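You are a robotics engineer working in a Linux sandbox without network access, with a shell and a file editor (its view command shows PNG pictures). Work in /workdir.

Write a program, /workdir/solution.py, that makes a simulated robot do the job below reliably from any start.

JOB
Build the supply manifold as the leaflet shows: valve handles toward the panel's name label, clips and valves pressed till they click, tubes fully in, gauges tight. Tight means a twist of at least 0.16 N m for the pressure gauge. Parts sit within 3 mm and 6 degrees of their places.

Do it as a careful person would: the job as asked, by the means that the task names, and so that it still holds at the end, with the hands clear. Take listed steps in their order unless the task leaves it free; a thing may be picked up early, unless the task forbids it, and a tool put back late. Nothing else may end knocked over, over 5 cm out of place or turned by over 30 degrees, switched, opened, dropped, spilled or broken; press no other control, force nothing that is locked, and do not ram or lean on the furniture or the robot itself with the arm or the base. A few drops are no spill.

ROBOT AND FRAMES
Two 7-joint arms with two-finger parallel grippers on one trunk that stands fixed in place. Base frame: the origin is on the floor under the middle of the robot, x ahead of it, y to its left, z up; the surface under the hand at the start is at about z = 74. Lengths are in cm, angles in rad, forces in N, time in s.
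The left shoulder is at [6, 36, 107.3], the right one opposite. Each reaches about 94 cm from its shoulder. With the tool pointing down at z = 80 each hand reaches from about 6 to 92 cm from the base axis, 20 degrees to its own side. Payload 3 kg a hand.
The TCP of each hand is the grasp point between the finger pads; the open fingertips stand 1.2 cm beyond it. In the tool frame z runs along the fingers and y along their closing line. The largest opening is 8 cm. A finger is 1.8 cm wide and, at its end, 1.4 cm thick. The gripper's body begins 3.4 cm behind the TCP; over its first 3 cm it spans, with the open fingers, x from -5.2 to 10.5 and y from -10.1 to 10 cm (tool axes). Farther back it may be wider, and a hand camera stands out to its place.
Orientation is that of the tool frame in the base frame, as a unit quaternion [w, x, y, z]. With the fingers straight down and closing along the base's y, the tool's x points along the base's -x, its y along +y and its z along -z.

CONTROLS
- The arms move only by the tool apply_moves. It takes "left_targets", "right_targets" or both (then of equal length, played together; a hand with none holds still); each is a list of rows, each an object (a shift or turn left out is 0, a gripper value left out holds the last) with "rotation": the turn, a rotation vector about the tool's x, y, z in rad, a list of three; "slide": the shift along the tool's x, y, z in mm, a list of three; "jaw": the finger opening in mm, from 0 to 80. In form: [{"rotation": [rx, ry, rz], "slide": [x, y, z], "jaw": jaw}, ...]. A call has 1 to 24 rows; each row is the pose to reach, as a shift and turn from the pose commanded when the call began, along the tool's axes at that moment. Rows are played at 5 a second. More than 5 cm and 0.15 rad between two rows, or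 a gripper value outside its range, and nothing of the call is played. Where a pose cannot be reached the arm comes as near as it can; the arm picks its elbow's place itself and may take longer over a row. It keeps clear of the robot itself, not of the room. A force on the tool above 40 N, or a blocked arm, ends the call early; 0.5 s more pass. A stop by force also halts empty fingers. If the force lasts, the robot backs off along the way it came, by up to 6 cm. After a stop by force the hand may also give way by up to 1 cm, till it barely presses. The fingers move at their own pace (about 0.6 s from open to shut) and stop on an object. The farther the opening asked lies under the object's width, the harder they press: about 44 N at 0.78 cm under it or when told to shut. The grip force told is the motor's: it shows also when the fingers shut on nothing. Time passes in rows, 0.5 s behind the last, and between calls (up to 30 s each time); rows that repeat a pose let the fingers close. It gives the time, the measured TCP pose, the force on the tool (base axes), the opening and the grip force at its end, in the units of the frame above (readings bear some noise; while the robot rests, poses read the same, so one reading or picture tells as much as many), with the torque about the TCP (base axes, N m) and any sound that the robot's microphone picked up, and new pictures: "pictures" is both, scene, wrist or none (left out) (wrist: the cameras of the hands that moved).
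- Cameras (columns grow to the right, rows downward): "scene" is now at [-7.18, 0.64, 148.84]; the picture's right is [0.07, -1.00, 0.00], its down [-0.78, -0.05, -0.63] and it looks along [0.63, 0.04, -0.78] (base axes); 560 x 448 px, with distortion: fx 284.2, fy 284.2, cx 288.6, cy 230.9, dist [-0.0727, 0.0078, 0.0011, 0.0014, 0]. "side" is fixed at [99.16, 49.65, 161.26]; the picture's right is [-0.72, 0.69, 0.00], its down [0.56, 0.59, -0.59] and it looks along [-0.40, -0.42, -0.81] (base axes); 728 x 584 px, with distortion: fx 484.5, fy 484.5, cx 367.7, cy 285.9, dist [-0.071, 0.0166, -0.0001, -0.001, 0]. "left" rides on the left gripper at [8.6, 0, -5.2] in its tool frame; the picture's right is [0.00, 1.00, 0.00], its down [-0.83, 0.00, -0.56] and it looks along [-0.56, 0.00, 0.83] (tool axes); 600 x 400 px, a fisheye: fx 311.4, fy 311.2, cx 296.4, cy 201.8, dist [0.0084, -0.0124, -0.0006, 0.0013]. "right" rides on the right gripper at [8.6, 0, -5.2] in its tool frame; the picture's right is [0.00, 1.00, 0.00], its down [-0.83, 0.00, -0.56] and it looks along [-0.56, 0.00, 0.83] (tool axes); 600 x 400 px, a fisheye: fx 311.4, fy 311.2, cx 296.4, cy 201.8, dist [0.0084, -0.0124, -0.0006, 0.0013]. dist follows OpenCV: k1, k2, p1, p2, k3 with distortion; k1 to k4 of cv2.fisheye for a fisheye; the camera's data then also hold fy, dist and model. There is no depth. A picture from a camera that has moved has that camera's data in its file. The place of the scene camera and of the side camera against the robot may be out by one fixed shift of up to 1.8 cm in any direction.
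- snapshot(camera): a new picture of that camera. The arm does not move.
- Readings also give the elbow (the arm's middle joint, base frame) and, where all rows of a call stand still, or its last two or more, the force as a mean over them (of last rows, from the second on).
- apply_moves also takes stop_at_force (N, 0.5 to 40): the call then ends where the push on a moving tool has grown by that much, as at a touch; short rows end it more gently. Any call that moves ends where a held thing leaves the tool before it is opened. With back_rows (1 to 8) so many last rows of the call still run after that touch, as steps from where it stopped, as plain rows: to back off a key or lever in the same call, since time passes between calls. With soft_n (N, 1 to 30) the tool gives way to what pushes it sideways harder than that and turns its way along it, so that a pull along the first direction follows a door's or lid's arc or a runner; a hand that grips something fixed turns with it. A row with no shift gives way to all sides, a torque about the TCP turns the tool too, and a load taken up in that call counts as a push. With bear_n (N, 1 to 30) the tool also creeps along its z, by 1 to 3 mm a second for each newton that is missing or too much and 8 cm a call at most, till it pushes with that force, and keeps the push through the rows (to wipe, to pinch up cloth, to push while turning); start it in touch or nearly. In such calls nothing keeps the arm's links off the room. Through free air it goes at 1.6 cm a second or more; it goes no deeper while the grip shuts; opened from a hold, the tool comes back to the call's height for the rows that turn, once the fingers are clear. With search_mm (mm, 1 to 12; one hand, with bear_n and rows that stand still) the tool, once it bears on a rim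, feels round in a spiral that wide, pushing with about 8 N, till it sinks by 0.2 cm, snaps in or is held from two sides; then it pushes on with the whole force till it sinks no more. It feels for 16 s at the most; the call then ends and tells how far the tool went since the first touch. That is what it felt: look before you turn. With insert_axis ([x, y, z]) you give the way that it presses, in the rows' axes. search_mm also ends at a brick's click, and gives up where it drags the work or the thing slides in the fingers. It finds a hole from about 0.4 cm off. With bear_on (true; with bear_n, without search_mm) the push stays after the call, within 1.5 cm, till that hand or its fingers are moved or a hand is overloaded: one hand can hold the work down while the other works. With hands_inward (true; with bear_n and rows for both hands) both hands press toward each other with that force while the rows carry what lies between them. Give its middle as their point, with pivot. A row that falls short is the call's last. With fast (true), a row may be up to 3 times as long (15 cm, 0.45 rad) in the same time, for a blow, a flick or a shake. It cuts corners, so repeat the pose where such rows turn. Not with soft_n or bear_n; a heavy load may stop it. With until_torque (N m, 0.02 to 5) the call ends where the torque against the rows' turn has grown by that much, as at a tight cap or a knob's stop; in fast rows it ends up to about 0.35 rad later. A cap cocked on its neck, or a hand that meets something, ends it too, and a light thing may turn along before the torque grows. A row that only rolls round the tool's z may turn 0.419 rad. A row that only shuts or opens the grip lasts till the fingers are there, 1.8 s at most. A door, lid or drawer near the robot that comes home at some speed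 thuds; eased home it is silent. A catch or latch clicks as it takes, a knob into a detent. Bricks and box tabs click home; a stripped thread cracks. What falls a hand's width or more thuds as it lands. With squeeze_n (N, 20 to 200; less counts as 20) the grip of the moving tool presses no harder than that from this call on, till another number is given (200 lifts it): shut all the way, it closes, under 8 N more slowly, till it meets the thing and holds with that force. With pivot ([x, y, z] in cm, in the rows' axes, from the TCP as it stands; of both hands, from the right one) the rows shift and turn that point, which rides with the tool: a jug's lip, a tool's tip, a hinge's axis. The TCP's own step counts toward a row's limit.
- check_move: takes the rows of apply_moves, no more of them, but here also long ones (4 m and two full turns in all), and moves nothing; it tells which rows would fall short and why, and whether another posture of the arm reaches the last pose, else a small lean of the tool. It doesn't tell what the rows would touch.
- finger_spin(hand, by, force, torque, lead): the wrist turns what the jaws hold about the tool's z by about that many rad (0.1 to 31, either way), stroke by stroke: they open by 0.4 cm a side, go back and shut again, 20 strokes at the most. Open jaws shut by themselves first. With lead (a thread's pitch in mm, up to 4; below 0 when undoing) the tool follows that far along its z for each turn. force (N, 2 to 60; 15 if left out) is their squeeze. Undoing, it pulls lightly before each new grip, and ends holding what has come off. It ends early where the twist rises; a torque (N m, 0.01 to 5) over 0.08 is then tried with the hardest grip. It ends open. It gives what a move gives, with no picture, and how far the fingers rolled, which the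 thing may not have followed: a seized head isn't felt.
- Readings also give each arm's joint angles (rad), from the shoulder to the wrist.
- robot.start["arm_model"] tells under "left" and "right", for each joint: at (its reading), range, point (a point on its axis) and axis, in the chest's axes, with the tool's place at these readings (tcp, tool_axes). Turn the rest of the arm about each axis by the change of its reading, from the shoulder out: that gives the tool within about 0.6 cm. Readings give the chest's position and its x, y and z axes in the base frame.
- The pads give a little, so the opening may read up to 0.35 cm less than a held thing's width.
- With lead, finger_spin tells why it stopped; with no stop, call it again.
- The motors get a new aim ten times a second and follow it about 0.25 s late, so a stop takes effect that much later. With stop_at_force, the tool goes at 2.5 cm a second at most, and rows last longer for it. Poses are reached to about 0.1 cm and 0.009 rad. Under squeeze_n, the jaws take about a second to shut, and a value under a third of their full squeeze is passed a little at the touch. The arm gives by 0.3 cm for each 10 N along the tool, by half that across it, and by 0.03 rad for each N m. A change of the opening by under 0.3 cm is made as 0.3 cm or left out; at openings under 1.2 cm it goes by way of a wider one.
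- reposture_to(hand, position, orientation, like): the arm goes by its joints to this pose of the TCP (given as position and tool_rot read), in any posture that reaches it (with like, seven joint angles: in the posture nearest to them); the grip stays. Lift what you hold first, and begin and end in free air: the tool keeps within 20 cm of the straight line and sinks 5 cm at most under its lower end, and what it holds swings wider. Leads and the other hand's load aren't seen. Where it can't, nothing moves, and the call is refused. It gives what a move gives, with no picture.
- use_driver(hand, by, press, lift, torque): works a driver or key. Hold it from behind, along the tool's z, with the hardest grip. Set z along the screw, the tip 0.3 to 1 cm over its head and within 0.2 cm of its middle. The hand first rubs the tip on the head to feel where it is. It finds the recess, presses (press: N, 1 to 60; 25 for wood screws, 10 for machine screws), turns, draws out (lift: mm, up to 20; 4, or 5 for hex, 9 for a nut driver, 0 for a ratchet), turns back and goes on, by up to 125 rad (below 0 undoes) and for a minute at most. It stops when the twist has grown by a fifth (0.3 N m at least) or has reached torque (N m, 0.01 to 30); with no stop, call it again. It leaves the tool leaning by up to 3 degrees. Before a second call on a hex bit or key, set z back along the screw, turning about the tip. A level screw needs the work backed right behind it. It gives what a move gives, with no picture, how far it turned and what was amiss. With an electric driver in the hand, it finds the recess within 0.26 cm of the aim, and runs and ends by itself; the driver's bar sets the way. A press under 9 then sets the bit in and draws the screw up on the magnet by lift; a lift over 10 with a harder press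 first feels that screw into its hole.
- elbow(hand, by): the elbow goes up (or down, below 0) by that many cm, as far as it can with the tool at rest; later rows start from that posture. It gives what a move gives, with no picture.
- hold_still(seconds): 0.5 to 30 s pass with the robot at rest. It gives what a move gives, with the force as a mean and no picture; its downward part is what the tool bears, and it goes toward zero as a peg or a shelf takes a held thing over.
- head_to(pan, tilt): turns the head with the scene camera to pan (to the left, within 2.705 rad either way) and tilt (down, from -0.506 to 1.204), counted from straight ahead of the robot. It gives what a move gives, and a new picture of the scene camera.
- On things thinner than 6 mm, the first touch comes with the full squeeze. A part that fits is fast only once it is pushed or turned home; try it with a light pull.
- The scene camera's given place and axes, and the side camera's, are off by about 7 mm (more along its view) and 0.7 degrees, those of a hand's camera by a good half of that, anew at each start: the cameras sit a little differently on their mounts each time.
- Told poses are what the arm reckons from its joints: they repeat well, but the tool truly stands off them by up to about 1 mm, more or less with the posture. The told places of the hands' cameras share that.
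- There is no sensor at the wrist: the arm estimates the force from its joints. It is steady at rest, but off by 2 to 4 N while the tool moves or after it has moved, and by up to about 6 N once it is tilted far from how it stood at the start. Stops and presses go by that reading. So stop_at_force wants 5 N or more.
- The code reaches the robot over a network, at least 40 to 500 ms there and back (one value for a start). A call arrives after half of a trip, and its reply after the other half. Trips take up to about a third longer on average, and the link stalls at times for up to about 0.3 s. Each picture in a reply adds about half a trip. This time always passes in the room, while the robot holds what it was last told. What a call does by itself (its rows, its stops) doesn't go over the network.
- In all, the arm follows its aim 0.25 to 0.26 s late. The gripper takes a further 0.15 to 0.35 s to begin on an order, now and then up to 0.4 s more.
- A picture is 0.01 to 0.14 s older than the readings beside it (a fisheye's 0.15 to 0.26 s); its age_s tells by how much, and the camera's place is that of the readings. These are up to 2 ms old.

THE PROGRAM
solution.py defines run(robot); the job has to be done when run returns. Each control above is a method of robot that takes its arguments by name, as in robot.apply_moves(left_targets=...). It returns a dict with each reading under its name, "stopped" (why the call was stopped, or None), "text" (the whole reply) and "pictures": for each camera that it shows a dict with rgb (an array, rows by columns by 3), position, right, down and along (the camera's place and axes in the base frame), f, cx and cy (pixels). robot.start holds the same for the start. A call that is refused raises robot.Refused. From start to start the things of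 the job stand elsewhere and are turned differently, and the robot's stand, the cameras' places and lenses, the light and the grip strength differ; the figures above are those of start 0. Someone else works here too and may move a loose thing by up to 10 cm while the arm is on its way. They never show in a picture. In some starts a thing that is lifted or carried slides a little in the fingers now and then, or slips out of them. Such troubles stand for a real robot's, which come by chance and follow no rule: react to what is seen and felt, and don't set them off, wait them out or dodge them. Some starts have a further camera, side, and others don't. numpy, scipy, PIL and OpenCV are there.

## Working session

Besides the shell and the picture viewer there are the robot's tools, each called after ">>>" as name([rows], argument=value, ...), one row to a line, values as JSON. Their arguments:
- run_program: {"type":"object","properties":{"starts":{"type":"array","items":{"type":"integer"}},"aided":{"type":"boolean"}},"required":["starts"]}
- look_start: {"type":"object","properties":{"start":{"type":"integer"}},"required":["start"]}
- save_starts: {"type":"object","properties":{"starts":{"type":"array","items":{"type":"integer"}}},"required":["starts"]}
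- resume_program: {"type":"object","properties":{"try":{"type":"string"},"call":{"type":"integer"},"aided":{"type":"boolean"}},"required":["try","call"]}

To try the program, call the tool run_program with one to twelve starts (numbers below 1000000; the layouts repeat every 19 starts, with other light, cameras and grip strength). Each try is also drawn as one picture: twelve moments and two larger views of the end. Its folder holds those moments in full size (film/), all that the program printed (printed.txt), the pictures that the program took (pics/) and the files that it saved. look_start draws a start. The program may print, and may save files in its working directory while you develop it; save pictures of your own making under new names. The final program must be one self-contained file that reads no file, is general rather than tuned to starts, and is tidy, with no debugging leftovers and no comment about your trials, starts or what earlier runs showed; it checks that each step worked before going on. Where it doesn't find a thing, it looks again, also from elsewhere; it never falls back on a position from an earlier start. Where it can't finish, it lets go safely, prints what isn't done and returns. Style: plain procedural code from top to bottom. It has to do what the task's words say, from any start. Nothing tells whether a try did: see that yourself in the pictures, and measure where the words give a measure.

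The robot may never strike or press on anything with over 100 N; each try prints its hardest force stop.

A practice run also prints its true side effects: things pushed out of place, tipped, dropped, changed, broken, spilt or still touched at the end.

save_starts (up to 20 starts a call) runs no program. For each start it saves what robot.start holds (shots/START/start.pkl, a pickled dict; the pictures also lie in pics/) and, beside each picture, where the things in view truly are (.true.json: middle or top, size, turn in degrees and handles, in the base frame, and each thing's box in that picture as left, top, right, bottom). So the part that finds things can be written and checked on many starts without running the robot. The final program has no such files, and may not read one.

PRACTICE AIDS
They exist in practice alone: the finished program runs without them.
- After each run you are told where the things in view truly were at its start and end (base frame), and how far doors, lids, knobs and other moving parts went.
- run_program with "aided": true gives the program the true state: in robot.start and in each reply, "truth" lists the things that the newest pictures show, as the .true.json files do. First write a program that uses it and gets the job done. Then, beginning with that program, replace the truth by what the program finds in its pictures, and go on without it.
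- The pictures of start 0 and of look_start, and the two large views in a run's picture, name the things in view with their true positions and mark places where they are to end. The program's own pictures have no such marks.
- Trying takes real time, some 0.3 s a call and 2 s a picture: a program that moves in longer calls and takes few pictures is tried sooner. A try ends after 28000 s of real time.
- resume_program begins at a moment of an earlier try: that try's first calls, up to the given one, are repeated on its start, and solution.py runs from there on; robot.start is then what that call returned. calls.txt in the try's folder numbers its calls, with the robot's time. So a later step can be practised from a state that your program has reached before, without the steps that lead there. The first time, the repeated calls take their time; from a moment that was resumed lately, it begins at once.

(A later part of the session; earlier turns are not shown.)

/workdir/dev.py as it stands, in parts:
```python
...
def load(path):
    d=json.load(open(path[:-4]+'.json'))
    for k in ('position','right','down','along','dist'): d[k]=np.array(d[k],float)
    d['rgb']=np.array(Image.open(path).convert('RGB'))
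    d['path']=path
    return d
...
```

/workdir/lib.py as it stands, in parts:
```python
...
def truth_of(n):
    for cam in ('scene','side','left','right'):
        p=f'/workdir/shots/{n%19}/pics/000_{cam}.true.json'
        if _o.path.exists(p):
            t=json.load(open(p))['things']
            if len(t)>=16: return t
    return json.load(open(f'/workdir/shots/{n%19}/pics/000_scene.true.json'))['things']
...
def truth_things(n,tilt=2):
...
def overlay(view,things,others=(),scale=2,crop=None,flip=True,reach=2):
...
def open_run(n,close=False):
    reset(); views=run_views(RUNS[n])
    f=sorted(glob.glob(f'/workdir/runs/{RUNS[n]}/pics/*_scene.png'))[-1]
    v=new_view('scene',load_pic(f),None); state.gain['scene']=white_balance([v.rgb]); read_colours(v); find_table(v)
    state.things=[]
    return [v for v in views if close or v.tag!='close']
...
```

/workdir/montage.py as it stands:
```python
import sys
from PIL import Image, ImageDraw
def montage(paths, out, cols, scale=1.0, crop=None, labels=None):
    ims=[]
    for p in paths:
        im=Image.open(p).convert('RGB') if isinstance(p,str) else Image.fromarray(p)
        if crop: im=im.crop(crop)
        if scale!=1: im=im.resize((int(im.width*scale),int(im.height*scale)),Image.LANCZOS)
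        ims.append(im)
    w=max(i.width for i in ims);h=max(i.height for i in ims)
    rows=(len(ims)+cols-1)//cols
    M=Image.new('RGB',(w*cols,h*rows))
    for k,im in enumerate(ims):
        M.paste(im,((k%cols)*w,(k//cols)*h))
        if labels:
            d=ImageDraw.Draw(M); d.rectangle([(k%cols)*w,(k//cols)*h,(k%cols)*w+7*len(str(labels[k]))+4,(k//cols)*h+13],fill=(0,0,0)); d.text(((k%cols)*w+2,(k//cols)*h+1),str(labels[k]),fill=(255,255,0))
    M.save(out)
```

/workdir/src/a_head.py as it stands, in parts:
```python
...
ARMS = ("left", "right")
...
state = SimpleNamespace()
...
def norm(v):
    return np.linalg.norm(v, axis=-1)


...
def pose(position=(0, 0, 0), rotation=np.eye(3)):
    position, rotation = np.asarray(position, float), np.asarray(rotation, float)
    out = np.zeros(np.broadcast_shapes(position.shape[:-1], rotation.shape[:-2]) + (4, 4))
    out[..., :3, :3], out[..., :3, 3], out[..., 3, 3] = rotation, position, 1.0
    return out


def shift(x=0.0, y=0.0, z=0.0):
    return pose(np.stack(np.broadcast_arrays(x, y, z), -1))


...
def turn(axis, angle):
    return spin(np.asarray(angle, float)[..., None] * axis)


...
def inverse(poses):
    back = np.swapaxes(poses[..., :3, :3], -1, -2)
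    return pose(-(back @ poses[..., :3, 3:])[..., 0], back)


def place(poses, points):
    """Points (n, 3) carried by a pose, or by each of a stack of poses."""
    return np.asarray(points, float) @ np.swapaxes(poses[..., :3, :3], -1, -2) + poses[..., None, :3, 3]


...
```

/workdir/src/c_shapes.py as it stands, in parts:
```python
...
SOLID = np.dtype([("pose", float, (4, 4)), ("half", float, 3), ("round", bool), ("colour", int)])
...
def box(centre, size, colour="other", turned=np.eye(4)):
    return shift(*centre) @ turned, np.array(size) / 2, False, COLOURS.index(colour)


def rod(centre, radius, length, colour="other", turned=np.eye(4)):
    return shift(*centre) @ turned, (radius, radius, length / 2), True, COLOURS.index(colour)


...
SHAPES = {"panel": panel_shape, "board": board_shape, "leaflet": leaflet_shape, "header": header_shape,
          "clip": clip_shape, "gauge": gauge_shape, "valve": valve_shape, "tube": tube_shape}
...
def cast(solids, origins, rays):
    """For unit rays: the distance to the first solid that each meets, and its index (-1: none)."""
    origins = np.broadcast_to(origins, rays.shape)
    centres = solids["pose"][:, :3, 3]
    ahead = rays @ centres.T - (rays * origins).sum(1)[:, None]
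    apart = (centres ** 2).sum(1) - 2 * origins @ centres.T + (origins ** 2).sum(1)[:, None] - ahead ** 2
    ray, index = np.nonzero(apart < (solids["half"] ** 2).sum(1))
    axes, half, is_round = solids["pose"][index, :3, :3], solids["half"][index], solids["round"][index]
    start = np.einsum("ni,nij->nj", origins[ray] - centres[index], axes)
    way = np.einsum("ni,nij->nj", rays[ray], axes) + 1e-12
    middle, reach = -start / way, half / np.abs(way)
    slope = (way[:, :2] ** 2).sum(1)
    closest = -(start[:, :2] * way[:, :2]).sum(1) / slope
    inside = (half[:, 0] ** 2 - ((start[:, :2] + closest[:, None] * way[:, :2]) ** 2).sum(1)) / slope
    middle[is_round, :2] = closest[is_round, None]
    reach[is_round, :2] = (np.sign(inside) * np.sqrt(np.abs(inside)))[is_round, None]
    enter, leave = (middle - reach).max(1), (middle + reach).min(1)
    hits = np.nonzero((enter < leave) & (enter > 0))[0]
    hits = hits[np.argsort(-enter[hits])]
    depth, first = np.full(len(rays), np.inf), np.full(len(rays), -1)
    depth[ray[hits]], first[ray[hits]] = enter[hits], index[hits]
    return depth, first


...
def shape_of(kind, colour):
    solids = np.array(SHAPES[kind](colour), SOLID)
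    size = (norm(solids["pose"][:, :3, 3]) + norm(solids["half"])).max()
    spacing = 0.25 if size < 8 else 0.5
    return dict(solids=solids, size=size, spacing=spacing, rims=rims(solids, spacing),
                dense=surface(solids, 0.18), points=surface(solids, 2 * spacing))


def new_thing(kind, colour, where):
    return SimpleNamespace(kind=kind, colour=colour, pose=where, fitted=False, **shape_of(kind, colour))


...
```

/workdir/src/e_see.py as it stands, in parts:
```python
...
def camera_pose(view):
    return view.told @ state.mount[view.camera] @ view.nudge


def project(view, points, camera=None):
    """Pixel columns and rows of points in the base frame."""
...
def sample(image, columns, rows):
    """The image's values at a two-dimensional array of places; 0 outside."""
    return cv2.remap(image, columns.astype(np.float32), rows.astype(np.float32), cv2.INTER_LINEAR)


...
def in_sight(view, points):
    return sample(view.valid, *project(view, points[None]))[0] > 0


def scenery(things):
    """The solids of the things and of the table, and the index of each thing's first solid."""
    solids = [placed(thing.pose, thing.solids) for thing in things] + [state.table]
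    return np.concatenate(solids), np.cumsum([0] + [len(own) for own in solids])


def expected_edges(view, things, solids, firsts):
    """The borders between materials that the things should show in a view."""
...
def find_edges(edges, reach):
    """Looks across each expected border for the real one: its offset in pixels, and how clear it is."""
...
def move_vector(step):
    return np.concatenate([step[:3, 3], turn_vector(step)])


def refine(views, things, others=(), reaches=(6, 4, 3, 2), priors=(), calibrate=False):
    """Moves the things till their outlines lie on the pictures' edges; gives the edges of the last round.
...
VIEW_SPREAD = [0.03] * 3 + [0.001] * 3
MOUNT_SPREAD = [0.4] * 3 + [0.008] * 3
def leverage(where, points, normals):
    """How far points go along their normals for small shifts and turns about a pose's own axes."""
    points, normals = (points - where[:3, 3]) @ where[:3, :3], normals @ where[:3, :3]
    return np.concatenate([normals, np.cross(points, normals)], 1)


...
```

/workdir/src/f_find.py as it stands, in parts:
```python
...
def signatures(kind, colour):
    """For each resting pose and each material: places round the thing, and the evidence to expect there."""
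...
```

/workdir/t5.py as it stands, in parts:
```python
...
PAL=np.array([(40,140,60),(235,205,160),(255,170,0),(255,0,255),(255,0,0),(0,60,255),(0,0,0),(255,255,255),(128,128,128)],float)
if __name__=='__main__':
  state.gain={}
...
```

View /workdir/v/a.png

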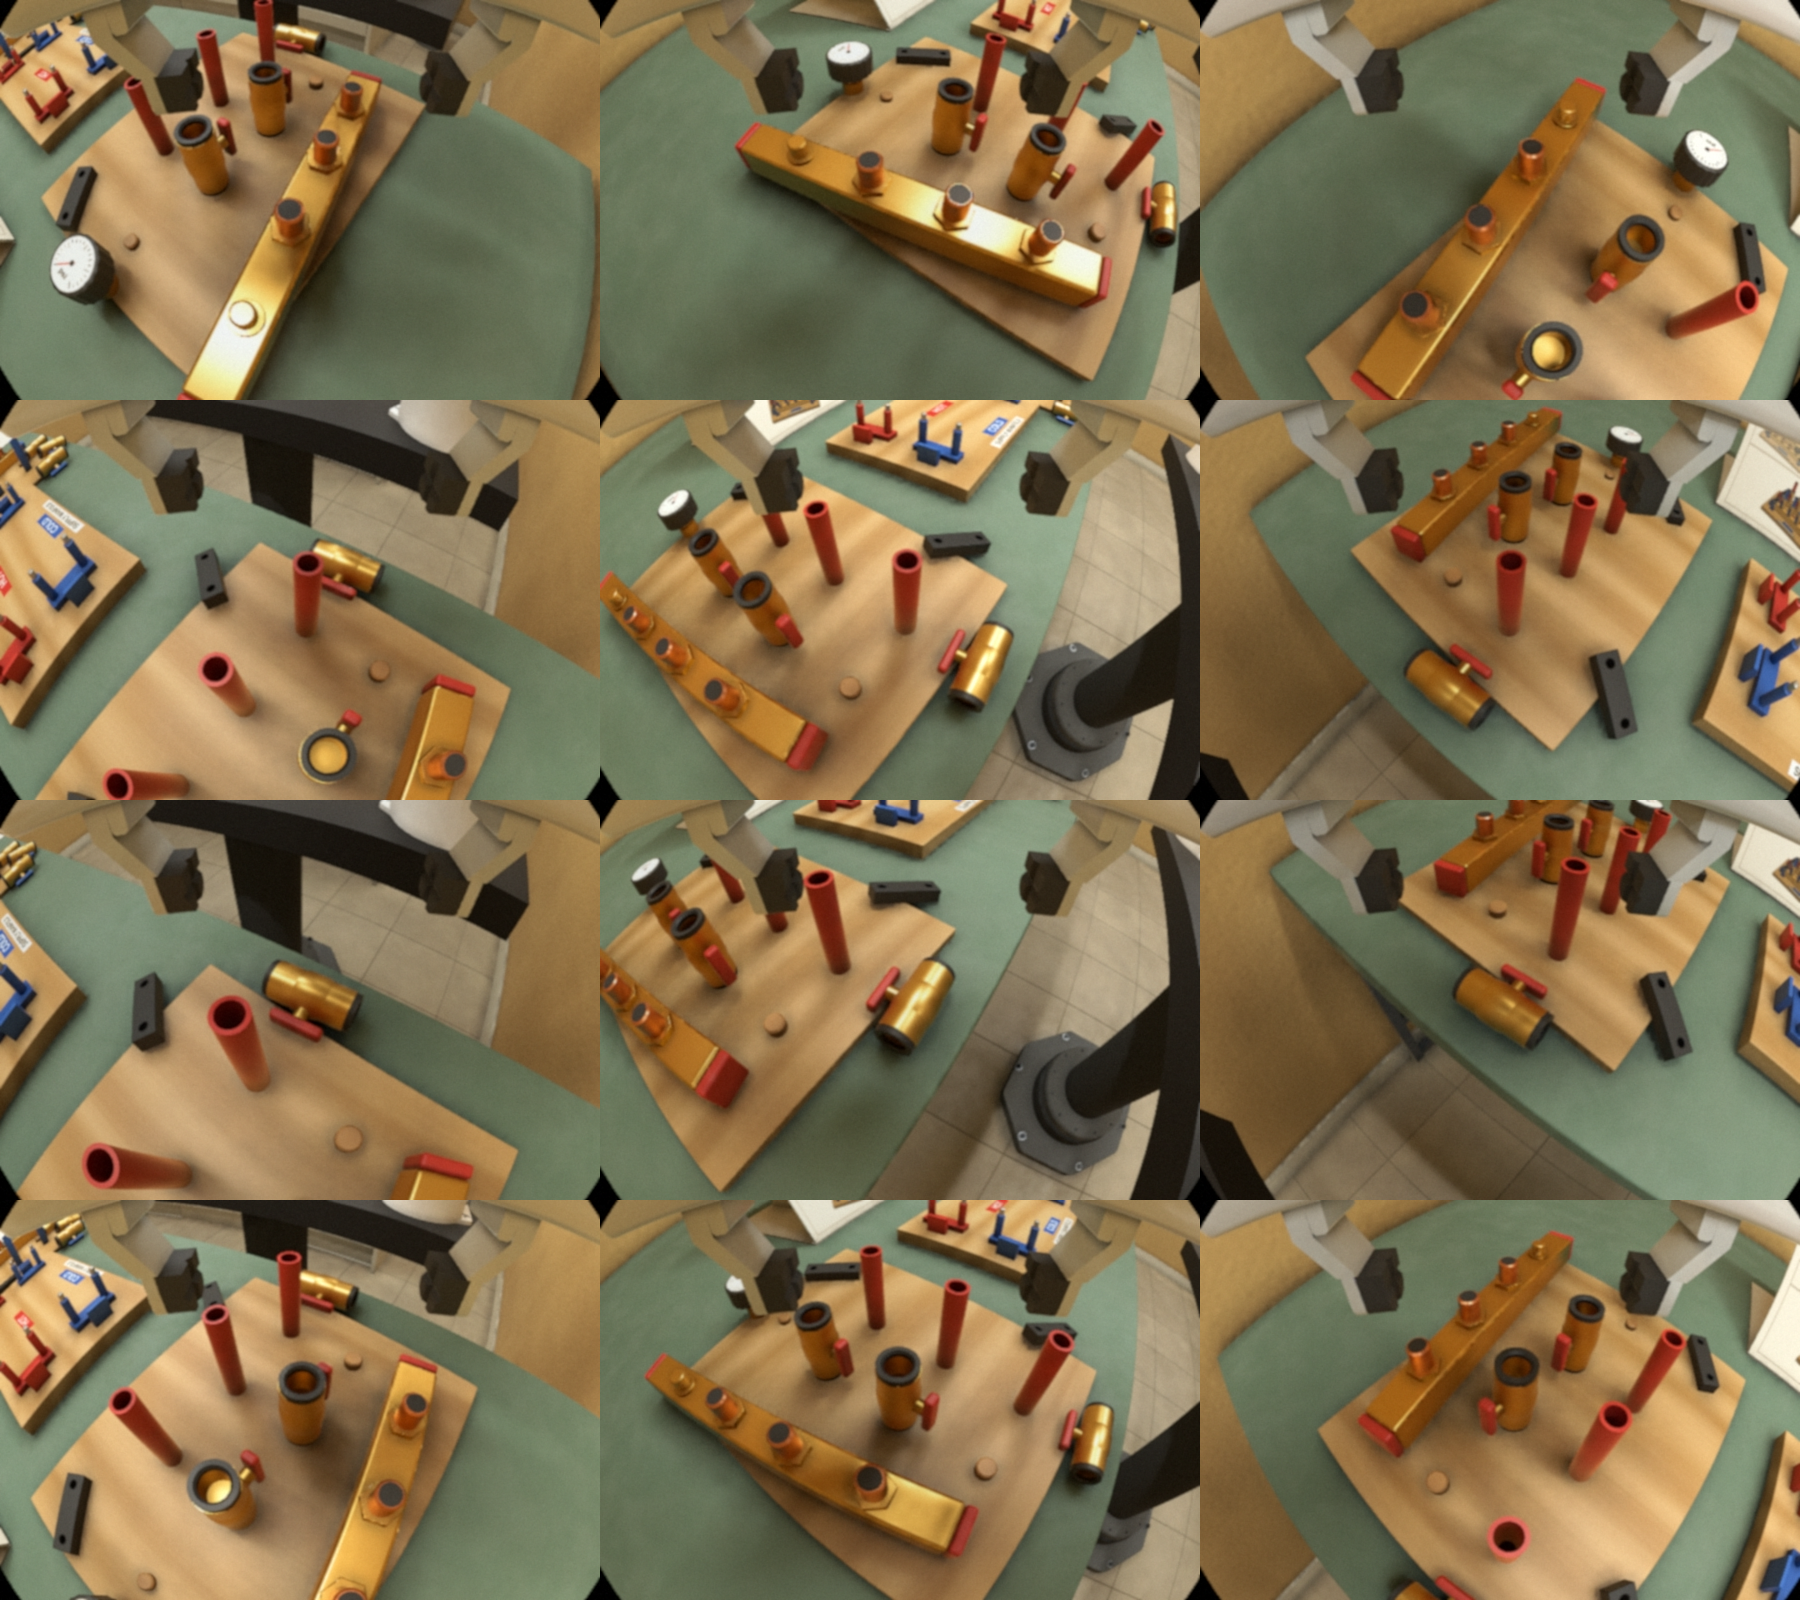

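```bash
cd /workdir && python3 - <<'E'
from lib import *
for t in truth_of(3): print({k:v for k,v in t.items() if k not in('box',)})
views=open_run(3,True)
P=[v for v in views if v.tag=='panel']
c=[t for t in truth_of(3) if 'panel' in t['name']][0]
th=truth_things(3)
pan=[t for t in th if t.kind=='panel'][0]
ims=[]
for v in P:
    for e in (-1,1):
        for row in (5,-3.8):
            p=place(pan.pose,[(e*12.5,row,3.5)])
            if in_sight(v,p)[0] and norm(p[0]-v.told[:3,3])<29:
                cx,cy=project(v,p)
                im=cv2.getRectSubPix(v.rgb,(110,110),(float(cx[0]),float(cy[0])))
                ims.append(cv2.resize(im,None,fx=4,fy=4,interpolation=cv2.INTER_CUBIC)[::-1,::-1].copy())
montage(ims[:12],'v/a.png',4)
E
```

```text
{'name': 'manifold panel', 'centre': [58.1, 3.0, 77.4], 'size': [33.0, 19.0, 6.7], 'yaw': -90.0, 'tilt': 0, 'foot_top_z': [74.0, 80.7]}
{'name': 'red ended header', 'centre': [59.7, 47.3, 77.5], 'size': [28.0, 3.0, 5.3], 'yaw': 8.0, 'tilt': 0, 'foot_top_z': [74.9, 80.2]}
{'name': 'red tube', 'centre': [46.2, 34.7, 78.6], 'size': [1.6, 1.6, 7.5], 'yaw': -94.0, 'tilt': 0, 'foot_top_z': [74.9, 82.4]}
{'name': 'red tube', 'centre': [53.2, 34.2, 78.6], 'size': [1.6, 1.6, 7.5], 'yaw': -94.0, 'tilt': 0, 'foot_top_z': [74.9, 82.4]}
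{'name': 'red tube', 'centre': [60.2, 33.7, 78.6], 'size': [1.6, 1.6, 7.5], 'yaw': -94.0, 'tilt': 0, 'foot_top_z': [74.9, 82.4]}
{'name': 'blue ended header', 'centre': [57.0, -36.8, 77.5], 'size': [28.0, 3.0, 5.3], 'yaw': 0.0, 'tilt': 0, 'foot_top_z': [74.9, 80.2]}
{'name': 'blue tube', 'centre': [46.5, -24.0, 78.6], 'size': [1.6, 1.6, 7.5], 'yaw': -90.0, 'tilt': 0, 'foot_top_z': [74.9, 82.4]}
{'name': 'blue tube', 'centre': [53.5, -24.0, 78.6], 'size': [1.6, 1.6, 7.5], 'yaw': -90.0, 'tilt': 0, 'foot_top_z': [74.9, 82.4]}
{'name': 'blue tube', 'centre': [60.5, -24.0, 78.6], 'size': [1.6, 1.6, 7.5], 'yaw': -90.0, 'tilt': 0, 'foot_top_z': [74.9, 82.4]}
{'name': 'red handled valve', 'centre': [40.7, 34.7, 75.4], 'size': [2.8, 4.1, 5.9], 'yaw': 16.0, 'tilt': 90, 'foot_top_z': [74.0, 76.8]}
{'name': 'red handled valve', 'centre': [53.0, 40.2, 77.8], 'size': [2.8, 4.1, 5.9], 'yaw': -94.0, 'tilt': 0, 'foot_top_z': [74.9, 80.8]}
{'name': 'red handled valve', 'centre': [60.0, 39.7, 77.8], 'size': [2.8, 4.1, 5.9], 'yaw': -94.0, 'tilt': 0, 'foot_top_z': [74.9, 80.8]}
{'name': 'pressure gauge', 'centre': [71.7, 38.1, 77.0], 'size': [4.2, 4.2, 4.3], 'yaw': 85.0, 'tilt': 0, 'foot_top_z': [74.9, 79.2]}
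{'name': 'bracket clip', 'centre': [46.5, 26.0, 75.3], 'size': [1.8, 5.8, 1.2], 'yaw': 144.0, 'tilt': 15, 'foot_top_z': [74.0, 76.7]}
{'name': 'bracket clip', 'centre': [68.5, 30.1, 75.5], 'size': [1.8, 5.8, 1.2], 'yaw': 120.0, 'tilt': 0, 'foot_top_z': [74.9, 76.1]}
{'name': 'blue handled valve', 'centre': [42.4, -30.8, 76.1], 'size': [2.8, 4.1, 5.9], 'yaw': -72.0, 'tilt': 90, 'foot_top_z': [74.1, 78.1]}
```

View /workdir/v/a.png

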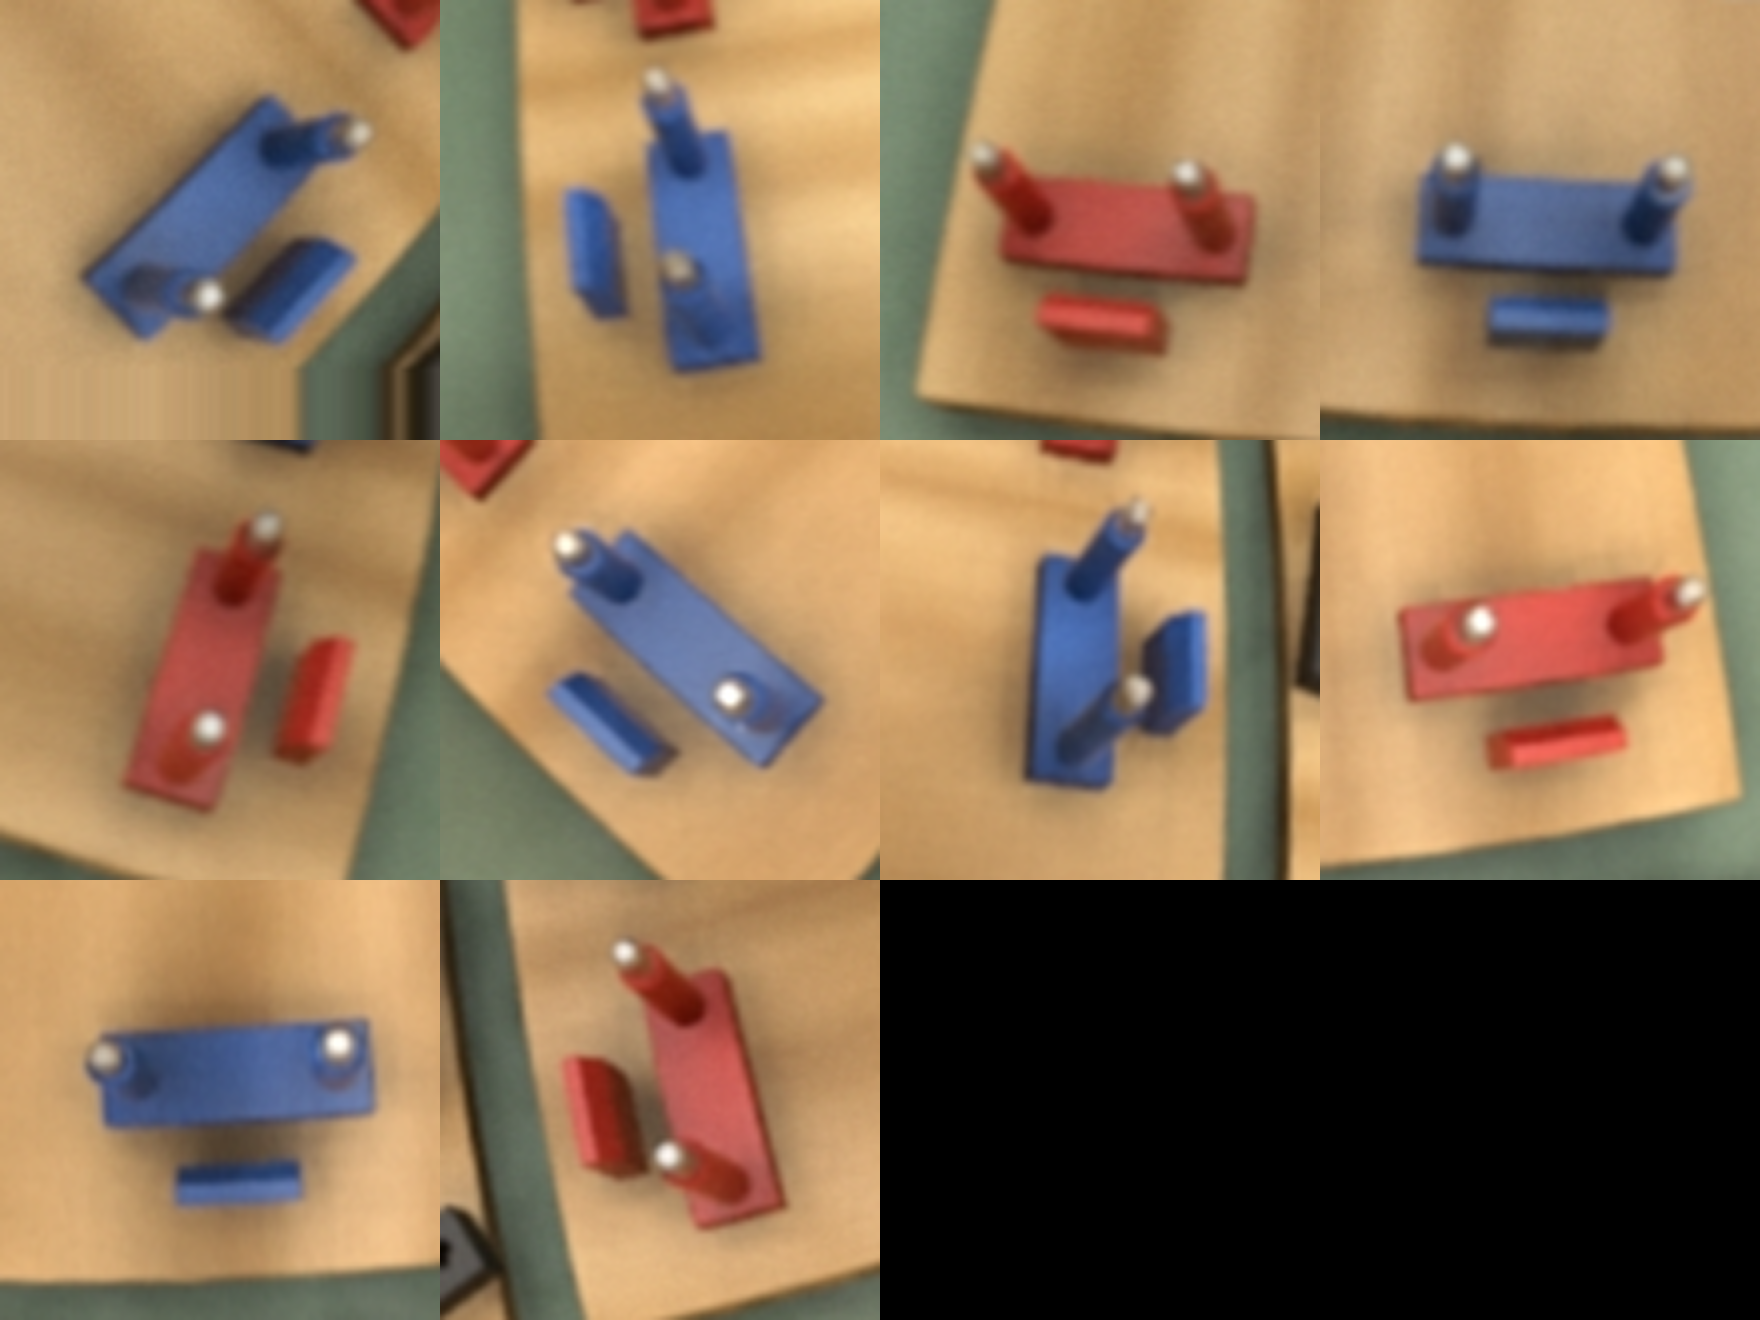

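```bash
cd /workdir && cat >> lib.py <<'E'
def calibrate_truth(n,views):
    """calibrates mounts on the true panel; gives the true things"""
    th=truth_things(n); panel=[t for t in th if t.kind=='panel'][0]
    refine(views,[panel],(),(12,10,8,6,4,3,3),[(panel,panel.pose,[3,3,0.1,0.003,0.003,0.2])],True)
    return th
def rectified(views,T,w,h,res=20,med=True):
    """median picture on the plane z=0 of pose T, x right, y up"""
    xs,ys=np.meshgrid(np.arange(-w*res,w*res+1)/res,-np.arange(-h*res,h*res+1)/res)
    P=place(T,np.stack([xs,ys,0*xs],-1).reshape(-1,3)).reshape(xs.shape+(3,))
    st=[]
    for v in views:
        c,r=project(v,P); ok=(sample(v.valid,c,r)>0)&(norm(P-v.told[:3,3])<45)
        im=np.sqrt(sample(v.light,c,r)); im[~ok]=np.nan
        if ok.any(): st.append(im)
    import warnings
    with warnings.catch_warnings():
        warnings.simplefilter('ignore'); im=np.nan_to_num(np.nanmedian(st,0)).clip(0,255).astype(np.uint8)
    im=im.copy()
    for k in range(-int(w),int(w)+1):
        x=int((k+w)*res); cv2.line(im,(x,0),(x,12 if k%5==0 else 5),(255,255,0),1)
        if k%5==0: cv2.putText(im,str(k),(x-8,26),0,0.45,(255,255,0),1)
    for k in range(-int(h),int(h)+1):
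        y=int((h-k)*res); cv2.line(im,(0,y),(12 if k%5==0 else 5,y),(255,255,0),1)
        if k%5==0: cv2.putText(im,str(k),(14,y+4),0,0.45,(255,255,0),1)
    return im
E
python3 - <<'E'
from lib import *
ims=[]
for n in (3,7):
    views=open_run(n,True); th=calibrate_truth(n,views)
    for col in ('red','blue'):
        tb=[t for t in th if t.kind=='tube' and t.colour==col]
        T=tb[1].pose.copy(); T[2,3]=74.9
        print(n,col,[np.round(place(inverse(T),[t.pose[:3,3]])[0],1) for t in tb])
        ims.append(rectified(views,T,22,22,20))
montage(ims,'v/a.png',2)
E
```

```text
3 red [array([-0. , -7. ,  3.7]), array([0. , 0. , 3.7]), array([0. , 7. , 3.7])]
3 blue [array([ 0. , -7. ,  3.7]), array([0. , 0. , 3.7]), array([0. , 7. , 3.7])]
7 red [array([ 0. , -7.1,  3.7]), array([0. , 0. , 3.7]), array([-0. ,  7. ,  3.7])]
7 blue [array([ 0. , -7. ,  3.7]), array([ 0. , -0. ,  3.7]), array([-0. ,  6.9,  3.7])]
```

View /workdir/v/a.png

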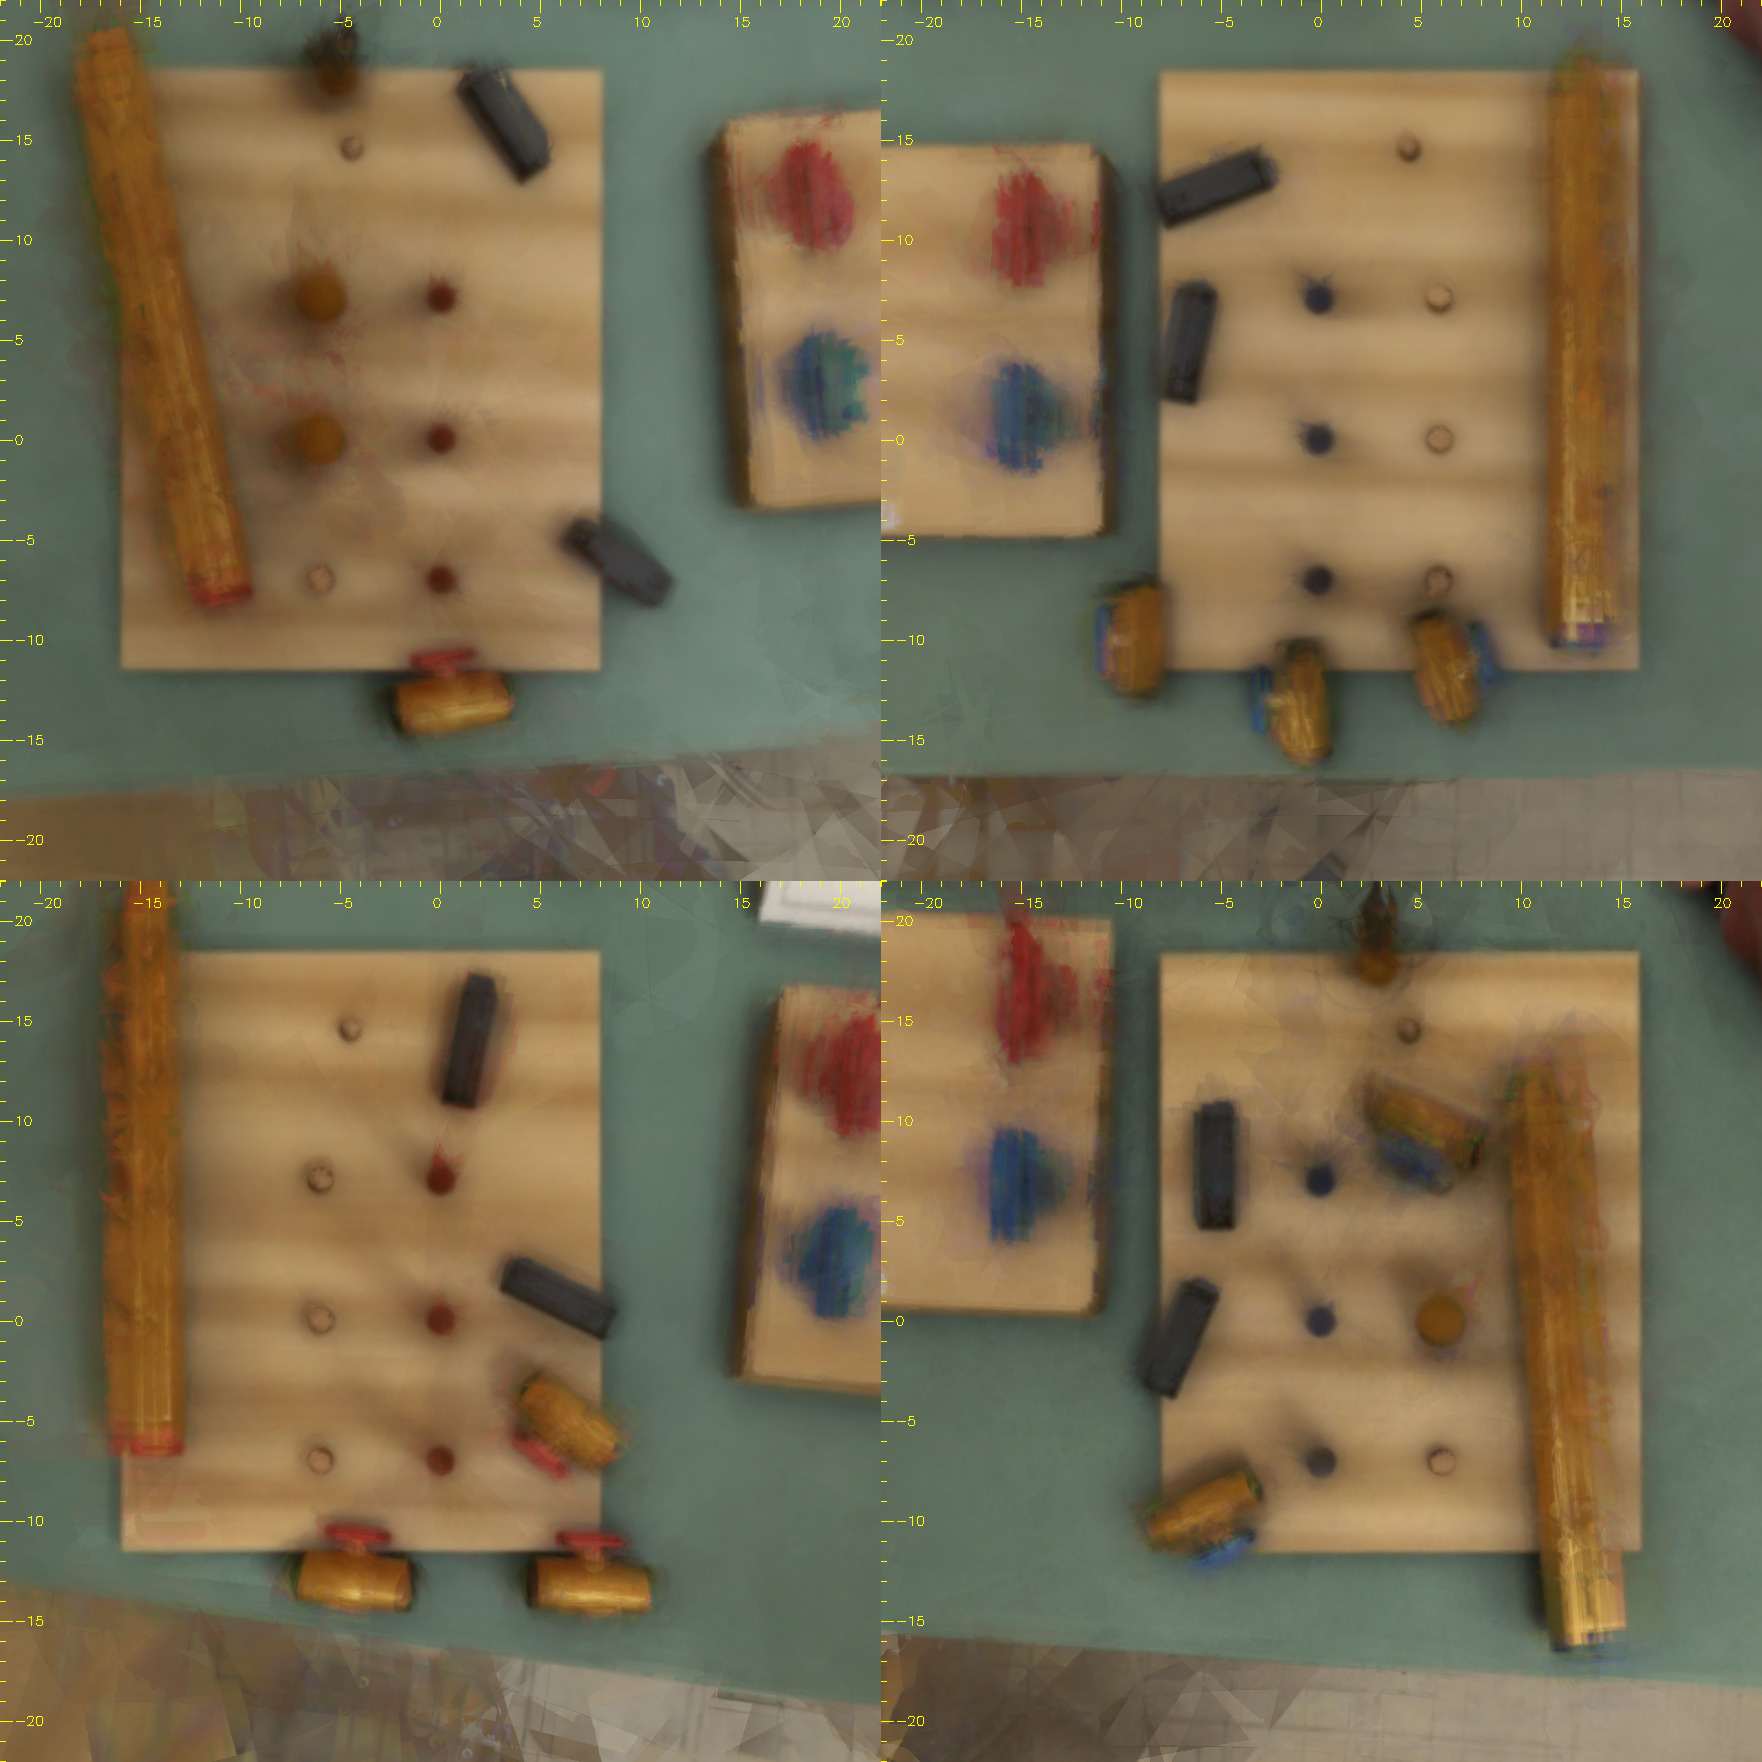

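```bash
cd /workdir && cat > fitshape.py <<'E'
from lib import *
import lib
G=dict(pw=33,pd=19,ph=1.8,nlx=12.2,nly=1.4,nlv=-8.45,red=5.0,blue=-3.8,lab=-2.8,labx=7,laby=1.5,sad=12.1,sx=2.0,sy=5.6,sh=1.0,
 stop=14.47,stx=0.65,sty=2.4,sth=2.5,pin=2.05,postr=0.48,posth=5.8,
 bw=24,bd=30,bh=0.9,
 hl=26.6,hw=3,hh=3,nip=8.0,nipr=0.62,niph=2.95,capl=0.7,capw=2.8,s0=-8.5,s1=-3.0,s2=2.5,hexr=1.1,hexh=1.8,stubr=0.75,stubh=3.8,holer=0.62,
 cx=1.8,cy=5.8,cz=1.2,
 gr=2.1,g0=0.0,g1=2.1,fr=1.95,fz=2.15,gsr=1.0,gb=-2.15,
 vr=1.25,vl=5.24,vmr=1.35,vml=1.8,ringr=1.2,vtop=2.95,stemr=0.35,hy=-2.4,hx=0.9,ht=0.7,hz=3.3,hzc=0.0,
 tr=0.8,tl=7.5)
if os.path.exists('G.json') if (os:=lib._o) else 0: G.update(json.load(open('G.json')))
def rodz(x,y,z0,z1,r,c): return rod((x,y,(z0+z1)/2),r,z1-z0,c)
def make(kind,colour,g):
    g=SimpleNamespace(**g)
    if kind=='panel':
        s=[box((0,0,g.ph/2),(g.pw,g.pd,g.ph),'wood'),box((0,g.nlv,g.ph),(g.nlx,g.nly,0.04),'white')]
        for c,row in (('red',g.red),('blue',g.blue)):
            s.append(box((0,row+g.lab,g.ph),(g.labx,g.laby,0.04),c))
            for e in (-1,1):
                s+=[box((e*g.sad,row,g.ph+g.sh/2),(g.sx,g.sy,g.sh),c),box((e*g.stop,row,g.ph+g.sth/2),(g.stx,g.sty,g.sth),c)]
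                for side in (-1,1): s+=[rodz(e*g.sad,row+side*g.pin,g.ph+g.sh,g.posth,g.postr,c),rodz(e*g.sad,row+side*g.pin,g.posth,6.7,0.27,'other')]
    if kind=='board': s=[box((0,0,g.bh/2),(g.bw,g.bd,g.bh),'wood')]
    if kind=='header':
        s=[box((0,0,0),(g.hl,g.hw,g.hh),'brass'),rodz(g.nip,0,g.hh/2,g.niph,g.nipr,'brass')]
        s+=[box((e*(g.hl+g.capl)/2,0,0),(g.capl,g.capw,g.capw),colour) for e in (-1,1)]
        for a in (g.s0,g.s1,g.s2): s+=[rodz(a,0,g.hh/2,g.hexh,g.hexr,'brass'),rodz(a,0,g.hexh,g.stubh,g.stubr,'copper'),rod((a,0,g.stubh),g.holer,0.04,'black')]
    if kind=='clip': s=[box((0,0,0),(g.cx,g.cy,g.cz),'black')]
    if kind=='gauge': s=[rodz(0,0,g.g0,g.g1,g.gr,'black'),rodz(0,0,g.g1-0.1,g.fz,g.fr,'white'),rodz(0,0,g.gb,g.g0,g.gsr,'brass')]
    if kind=='valve':
        s=[rod((0,0,0),g.vr,g.vl,'brass'),rod((0,0,0),g.vmr,g.vml,'brass'),rodz(0,0,g.vl/2,g.vtop,g.ringr,'black'),rodz(0,0,-g.vtop,-g.vl/2,g.ringr,'black'),
           rod((0,-1.7,0),g.stemr,0.9,'brass',turn(X,math.pi/2)),box((0,g.hy,g.hzc),(g.hx,g.ht,g.hz),colour)]
    if kind=='tube': s=[rod((0,0,0),g.tr,g.tl,colour)]
    return np.array(s,SOLID)
def install():
    for k in ('panel','board','header','clip','gauge','valve','tube'): SHAPES[k]=lambda c,k=k: [tuple(x) for x in make(k,c,G)]
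    shape_of.cache_clear(); signatures.cache_clear()
names=list(G)
def dshape(kind,colour):
    a=make(kind,colour,G); out=[]
    for k in names:
        b=make(kind,colour,{**G,k:G[k]+0.01})
        out.append(np.concatenate([b['pose'][:,:3,3]-a['pose'][:,:3,3],b['half']-a['half']],1)/0.01)
    return np.array(out)
def scene(n):
    views=open_run(n,True); th=calibrate_truth(n,views)
    for col,s in (('red',-1),('blue',1)):
        tb=[t for t in th if t.kind=='tube' and t.colour==col]
        T=tb[1].pose@shift(4*s,3.5,0); T[2,3]=74; th.append(new_thing('board',None,T))
    for t in th: t.first=t.pose.copy()
    return views,th,dict(state.mount),state.table
def system(sc,reach):
    views,th,mount,state.table=sc; state.mount=mount
    for t in th: t.__dict__.update(shape_of(t.kind,t.colour))
    pri=[(t,t.first,[0.3,0.3,0.02,0.003,0.003,0.05]) for t in th]
    refine(views,th,(),(reach,reach),pri,True)
    solids,firsts=scenery(th); nt,nv,ng=len(th),len(views),len(names); size=6*(nt+nv+2)+ng
    H=np.zeros((size,size)); b=np.zeros(size); D=[dshape(t.kind,t.colour) for t in th]; tot=[]
    for iv,v in enumerate(views):
        e=expected_edges(v,th,solids,firsts)
        if not len(e.points): continue
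        find_edges(e,reach); S=np.zeros((len(e.points),size))
        for i,t in enumerate(th):
            own=e.which==i
            if not own.any(): continue
            S[own,6*i:6*i+6]=leverage(t.pose,e.points[own],e.normals[own])
            k=e.owners[own]; so=solids[k]; loc=np.einsum('ni,nij->nj',e.points[own]-so['pose'][:,:3,3],so['pose'][:,:3,:3])/so['half']
            nl=np.einsum('ni,nij->nj',e.normals[own],so['pose'][:,:3,:3]); nt_=e.normals[own]@t.pose[:3,:3]
            d=D[i][:,k-firsts[i]]
            S[own,-ng:]=((d[...,:3]*nt_).sum(-1)+(d[...,3:]*loc*nl).sum(-1)).T
        sh=-leverage(camera_pose(v),e.points,e.normals); S[:,6*(nt+iv):][:,:6]=sh; S[:,6*(nt+nv+ARMS.index(v.camera)):][:,:6]=sh
        S/=e.pixel[:,None]; w=e.clear*e.worth/0.25/(1+(e.offsets/(reach/2))**2)**2*np.minimum(1,(0.09/e.pixel)**2)
        H+=(S*w[:,None]).T@S; b+=S.T@(w*e.offsets); tot.append((w.sum(),(w*e.offsets**2).sum()))
    sp=np.concatenate([p[2] for p in pri]+[VIEW_SPREAD]*nv+[MOUNT_SPREAD]*2)
    st=np.concatenate([move_vector(inverse(t.first)@t.pose) for t in th]+[move_vector(v.nudge) for v in views]+[move_vector(state.mount[a]) for a in ARMS])
    m=size-ng; H[np.arange(m),np.arange(m)]+=1/sp**2; b[:m]-=st/sp**2
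    K=np.linalg.solve(H[:m,:m],np.c_[H[:m,m:],b[:m]]); tot=np.sum(tot,0)
    return H[m:,m:]-H[m:,:m]@K[:,:-1],b[m:]-H[m:,:m]@K[:,-1],tot
if __name__=='__main__':
    install(); scs=[scene(n) for n in (3,7,8)]
    for reach in (4,4,3,3,2):
        Hs,bs,ts=zip(*[system(s,reach) for s in scs]); H=sum(Hs)+np.eye(len(names))/0.1**2; d=np.linalg.solve(H,sum(bs))
        for k,x in zip(names,d): G[k]+=x
        install(); print(reach,[(round(a),round(math.sqrt(b/a),2)) for a,b in ts])
    sd=np.sqrt(np.diag(np.linalg.inv(H)))
    print(' '.join(f'{k}={G[k]:.2f}({s*100:.0f})' for k,s in zip(names,sd))); json.dump(G,open('G.json','w'))
    for views,th,mount,_ in scs: print([np.round(move_vector(mount[a]),3) for a in ARMS],'\n',' '.join(f'{t.kind[0]}{np.round(t.pose[:3,3]-t.first[:3,3],2)}' for t in th))
    for v in scs[0][0]: v.hands=None
    pickle.dump([([v.nudge for v in s[0]],[(t.kind,t.colour,t.pose) for t in s[1]],s[2]) for s in scs],open('fit.pkl','wb'))
E
time python3 fitshape.py
```

```text
4 [(42007, 0.62), (37822, 0.57), (46405, 0.63)]
4 [(47166, 0.45), (41657, 0.42), (52272, 0.46)]
3 [(44892, 0.37), (40534, 0.34), (49321, 0.38)]
3 [(45677, 0.37), (40516, 0.34), (50512, 0.38)]
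2 [(41689, 0.28), (37881, 0.27), (45378, 0.3)]
pw=32.84(1) pd=18.83(0) ph=1.81(1) nlx=11.99(1) nly=1.38(0) nlv=-8.50(0) red=5.00(0) blue=-3.79(0) lab=-2.80(0) labx=6.98(1) laby=1.61(0) sad=12.19(0) sx=1.98(0) sy=5.58(0) sh=0.77(0) stop=14.51(0) stx=0.76(0) sty=2.37(1) sth=2.17(1) pin=2.06(0) postr=0.49(0) posth=5.51(1) bw=23.84(0) bd=29.84(0) bh=0.80(1) hl=26.27(1) hw=2.89(0) hh=2.76(1) nip=7.99(1) nipr=0.60(1) niph=2.86(2) capl=0.80(0) capw=2.74(0) s0=-8.41(0) s1=-3.01(0) s2=2.39(0) hexr=1.22(1) hexh=1.95(1) stubr=0.77(0) stubh=3.83(0) holer=0.59(0) cx=1.81(0) cy=5.79(1) cz=1.16(1) gr=2.08(0) g0=0.20(2) g1=2.19(2) fr=1.80(10) fz=2.24(10) gsr=1.04(1) gb=-2.16(3) vr=1.31(0) vl=5.42(1) vmr=1.38(0) vml=1.23(4) ringr=1.25(0) vtop=3.12(1) stemr=0.40(1) hy=-2.35(0) hx=0.84(1) ht=0.57(1) hz=3.22(1) hzc=0.14(1) tr=0.78(0) tl=7.51(1)
[array([ 0.44 ,  0.094, -0.171, -0.007, -0.006,  0.   ]), array([ 0.103, -0.053, -0.251,  0.002,  0.006, -0.003])] 
 p[-0.03  0.    0.06] h[-0.01 -0.09  0.01] t[ 0.06 -0.01  0.06] t[ 0.03 -0.01  0.04] t[ 0.   -0.02  0.04] h[ 0.02  0.09 -0.06] t[ 0.02  0.07 -0.  ] t[ 0.01  0.07 -0.01] t[ 0.01  0.08 -0.03] v[ 0.01 -0.   -0.15] v[-0.01 -0.   -0.14] g[-0.07 -0.06  0.01] c[-0.05 -0.02 -0.02] b[ 0.04 -0.07  0.13] b[0.01 0.09 0.09]
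[array([ 0.167,  0.254,  0.428, -0.001,  0.006, -0.007]), array([ 0.334, -0.086, -0.093, -0.007,  0.005, -0.014])] 
 p[-0.05 -0.    0.05] h[ 0.05 -0.06 -0.04] t[0.11 0.03 0.01] t[0.03 0.   0.01] t[ 0.06 -0.01  0.02] h[-0.    0.04 -0.08] t[-0.03  0.    0.  ] t[-0.05  0.01 -0.  ] t[ 0.02  0.02 -0.02] c[ 0.05  0.01 -0.07] c[ 0.08 -0.09 -0.05] b[ 0.02 -0.01  0.09] b[-0.06  0.02  0.08]
[array([ 0.383, -0.091,  0.643, -0.004, -0.005, -0.006]), array([ 0.034, -0.079, -0.15 , -0.002, -0.006, -0.002])] 
 p[-0.02  0.02  0.05] h[ 0.15  0.01 -0.03] t[0.14 0.03 0.04] t[ 0.08 -0.01  0.05] t[0.12 0.04 0.06] h[-0.01 -0.02 -0.04] t[0.01 0.02 0.01] t[ 0.01  0.02 -0.  ] t[ 0.02  0.01 -0.02] v[ 0.15  0.02 -0.17] v[ 0.1  -0.03 -0.16] g[ 0.06 -0.05 -0.04] c[ 0.05 -0.05 -0.03] b[ 0.06 -0.02  0.13] b[-0.01  0.03  0.14]
real	1m25.378s
user	2m11.667s
sys	0m8.179s
```

```bash
cd /workdir && grep -h -i -E "header|clip|valve|gauge" runs/012*/*.txt | head -20; ls runs/012*; cat > t11.py <<'E'
from fitshape import *
install(); F=pickle.load(open('fit.pkl','rb'))
def loaded(i):
    views=open_run((3,7,8)[i],True); nud,th,state.mount=F[i]
    for v,n in zip(views,nud): v.nudge=n
    return views,[new_thing(*t) for t in th]
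if __name__=='__main__':
    views,th=loaded(0); ims=[]
    for kind,off,cnt in (('valve',(0,0,0),4),('gauge',(0,0,0),2),('clip',(0,0,0),2),('header',(0,0,2),4)):
        t=[x for x in th if x.kind==kind][0]; p=place(t.pose,[off])[0]
        vs=sorted([v for v in views if in_sight(v,p[None])[0]],key=lambda v:norm(v.told[:3,3]-p))[:cnt]
        ims+=[overlay(v,th,scale=3.5,crop=None) if 0 else overlay(v,th,scale=3,crop=(p,72)) for v in vs]
    montage(ims,'v/a.png',4)
E
python3 t11.py
```

```text
calls.txt
film
film.png
log.txt
pics
printed.txt
solution.py
```

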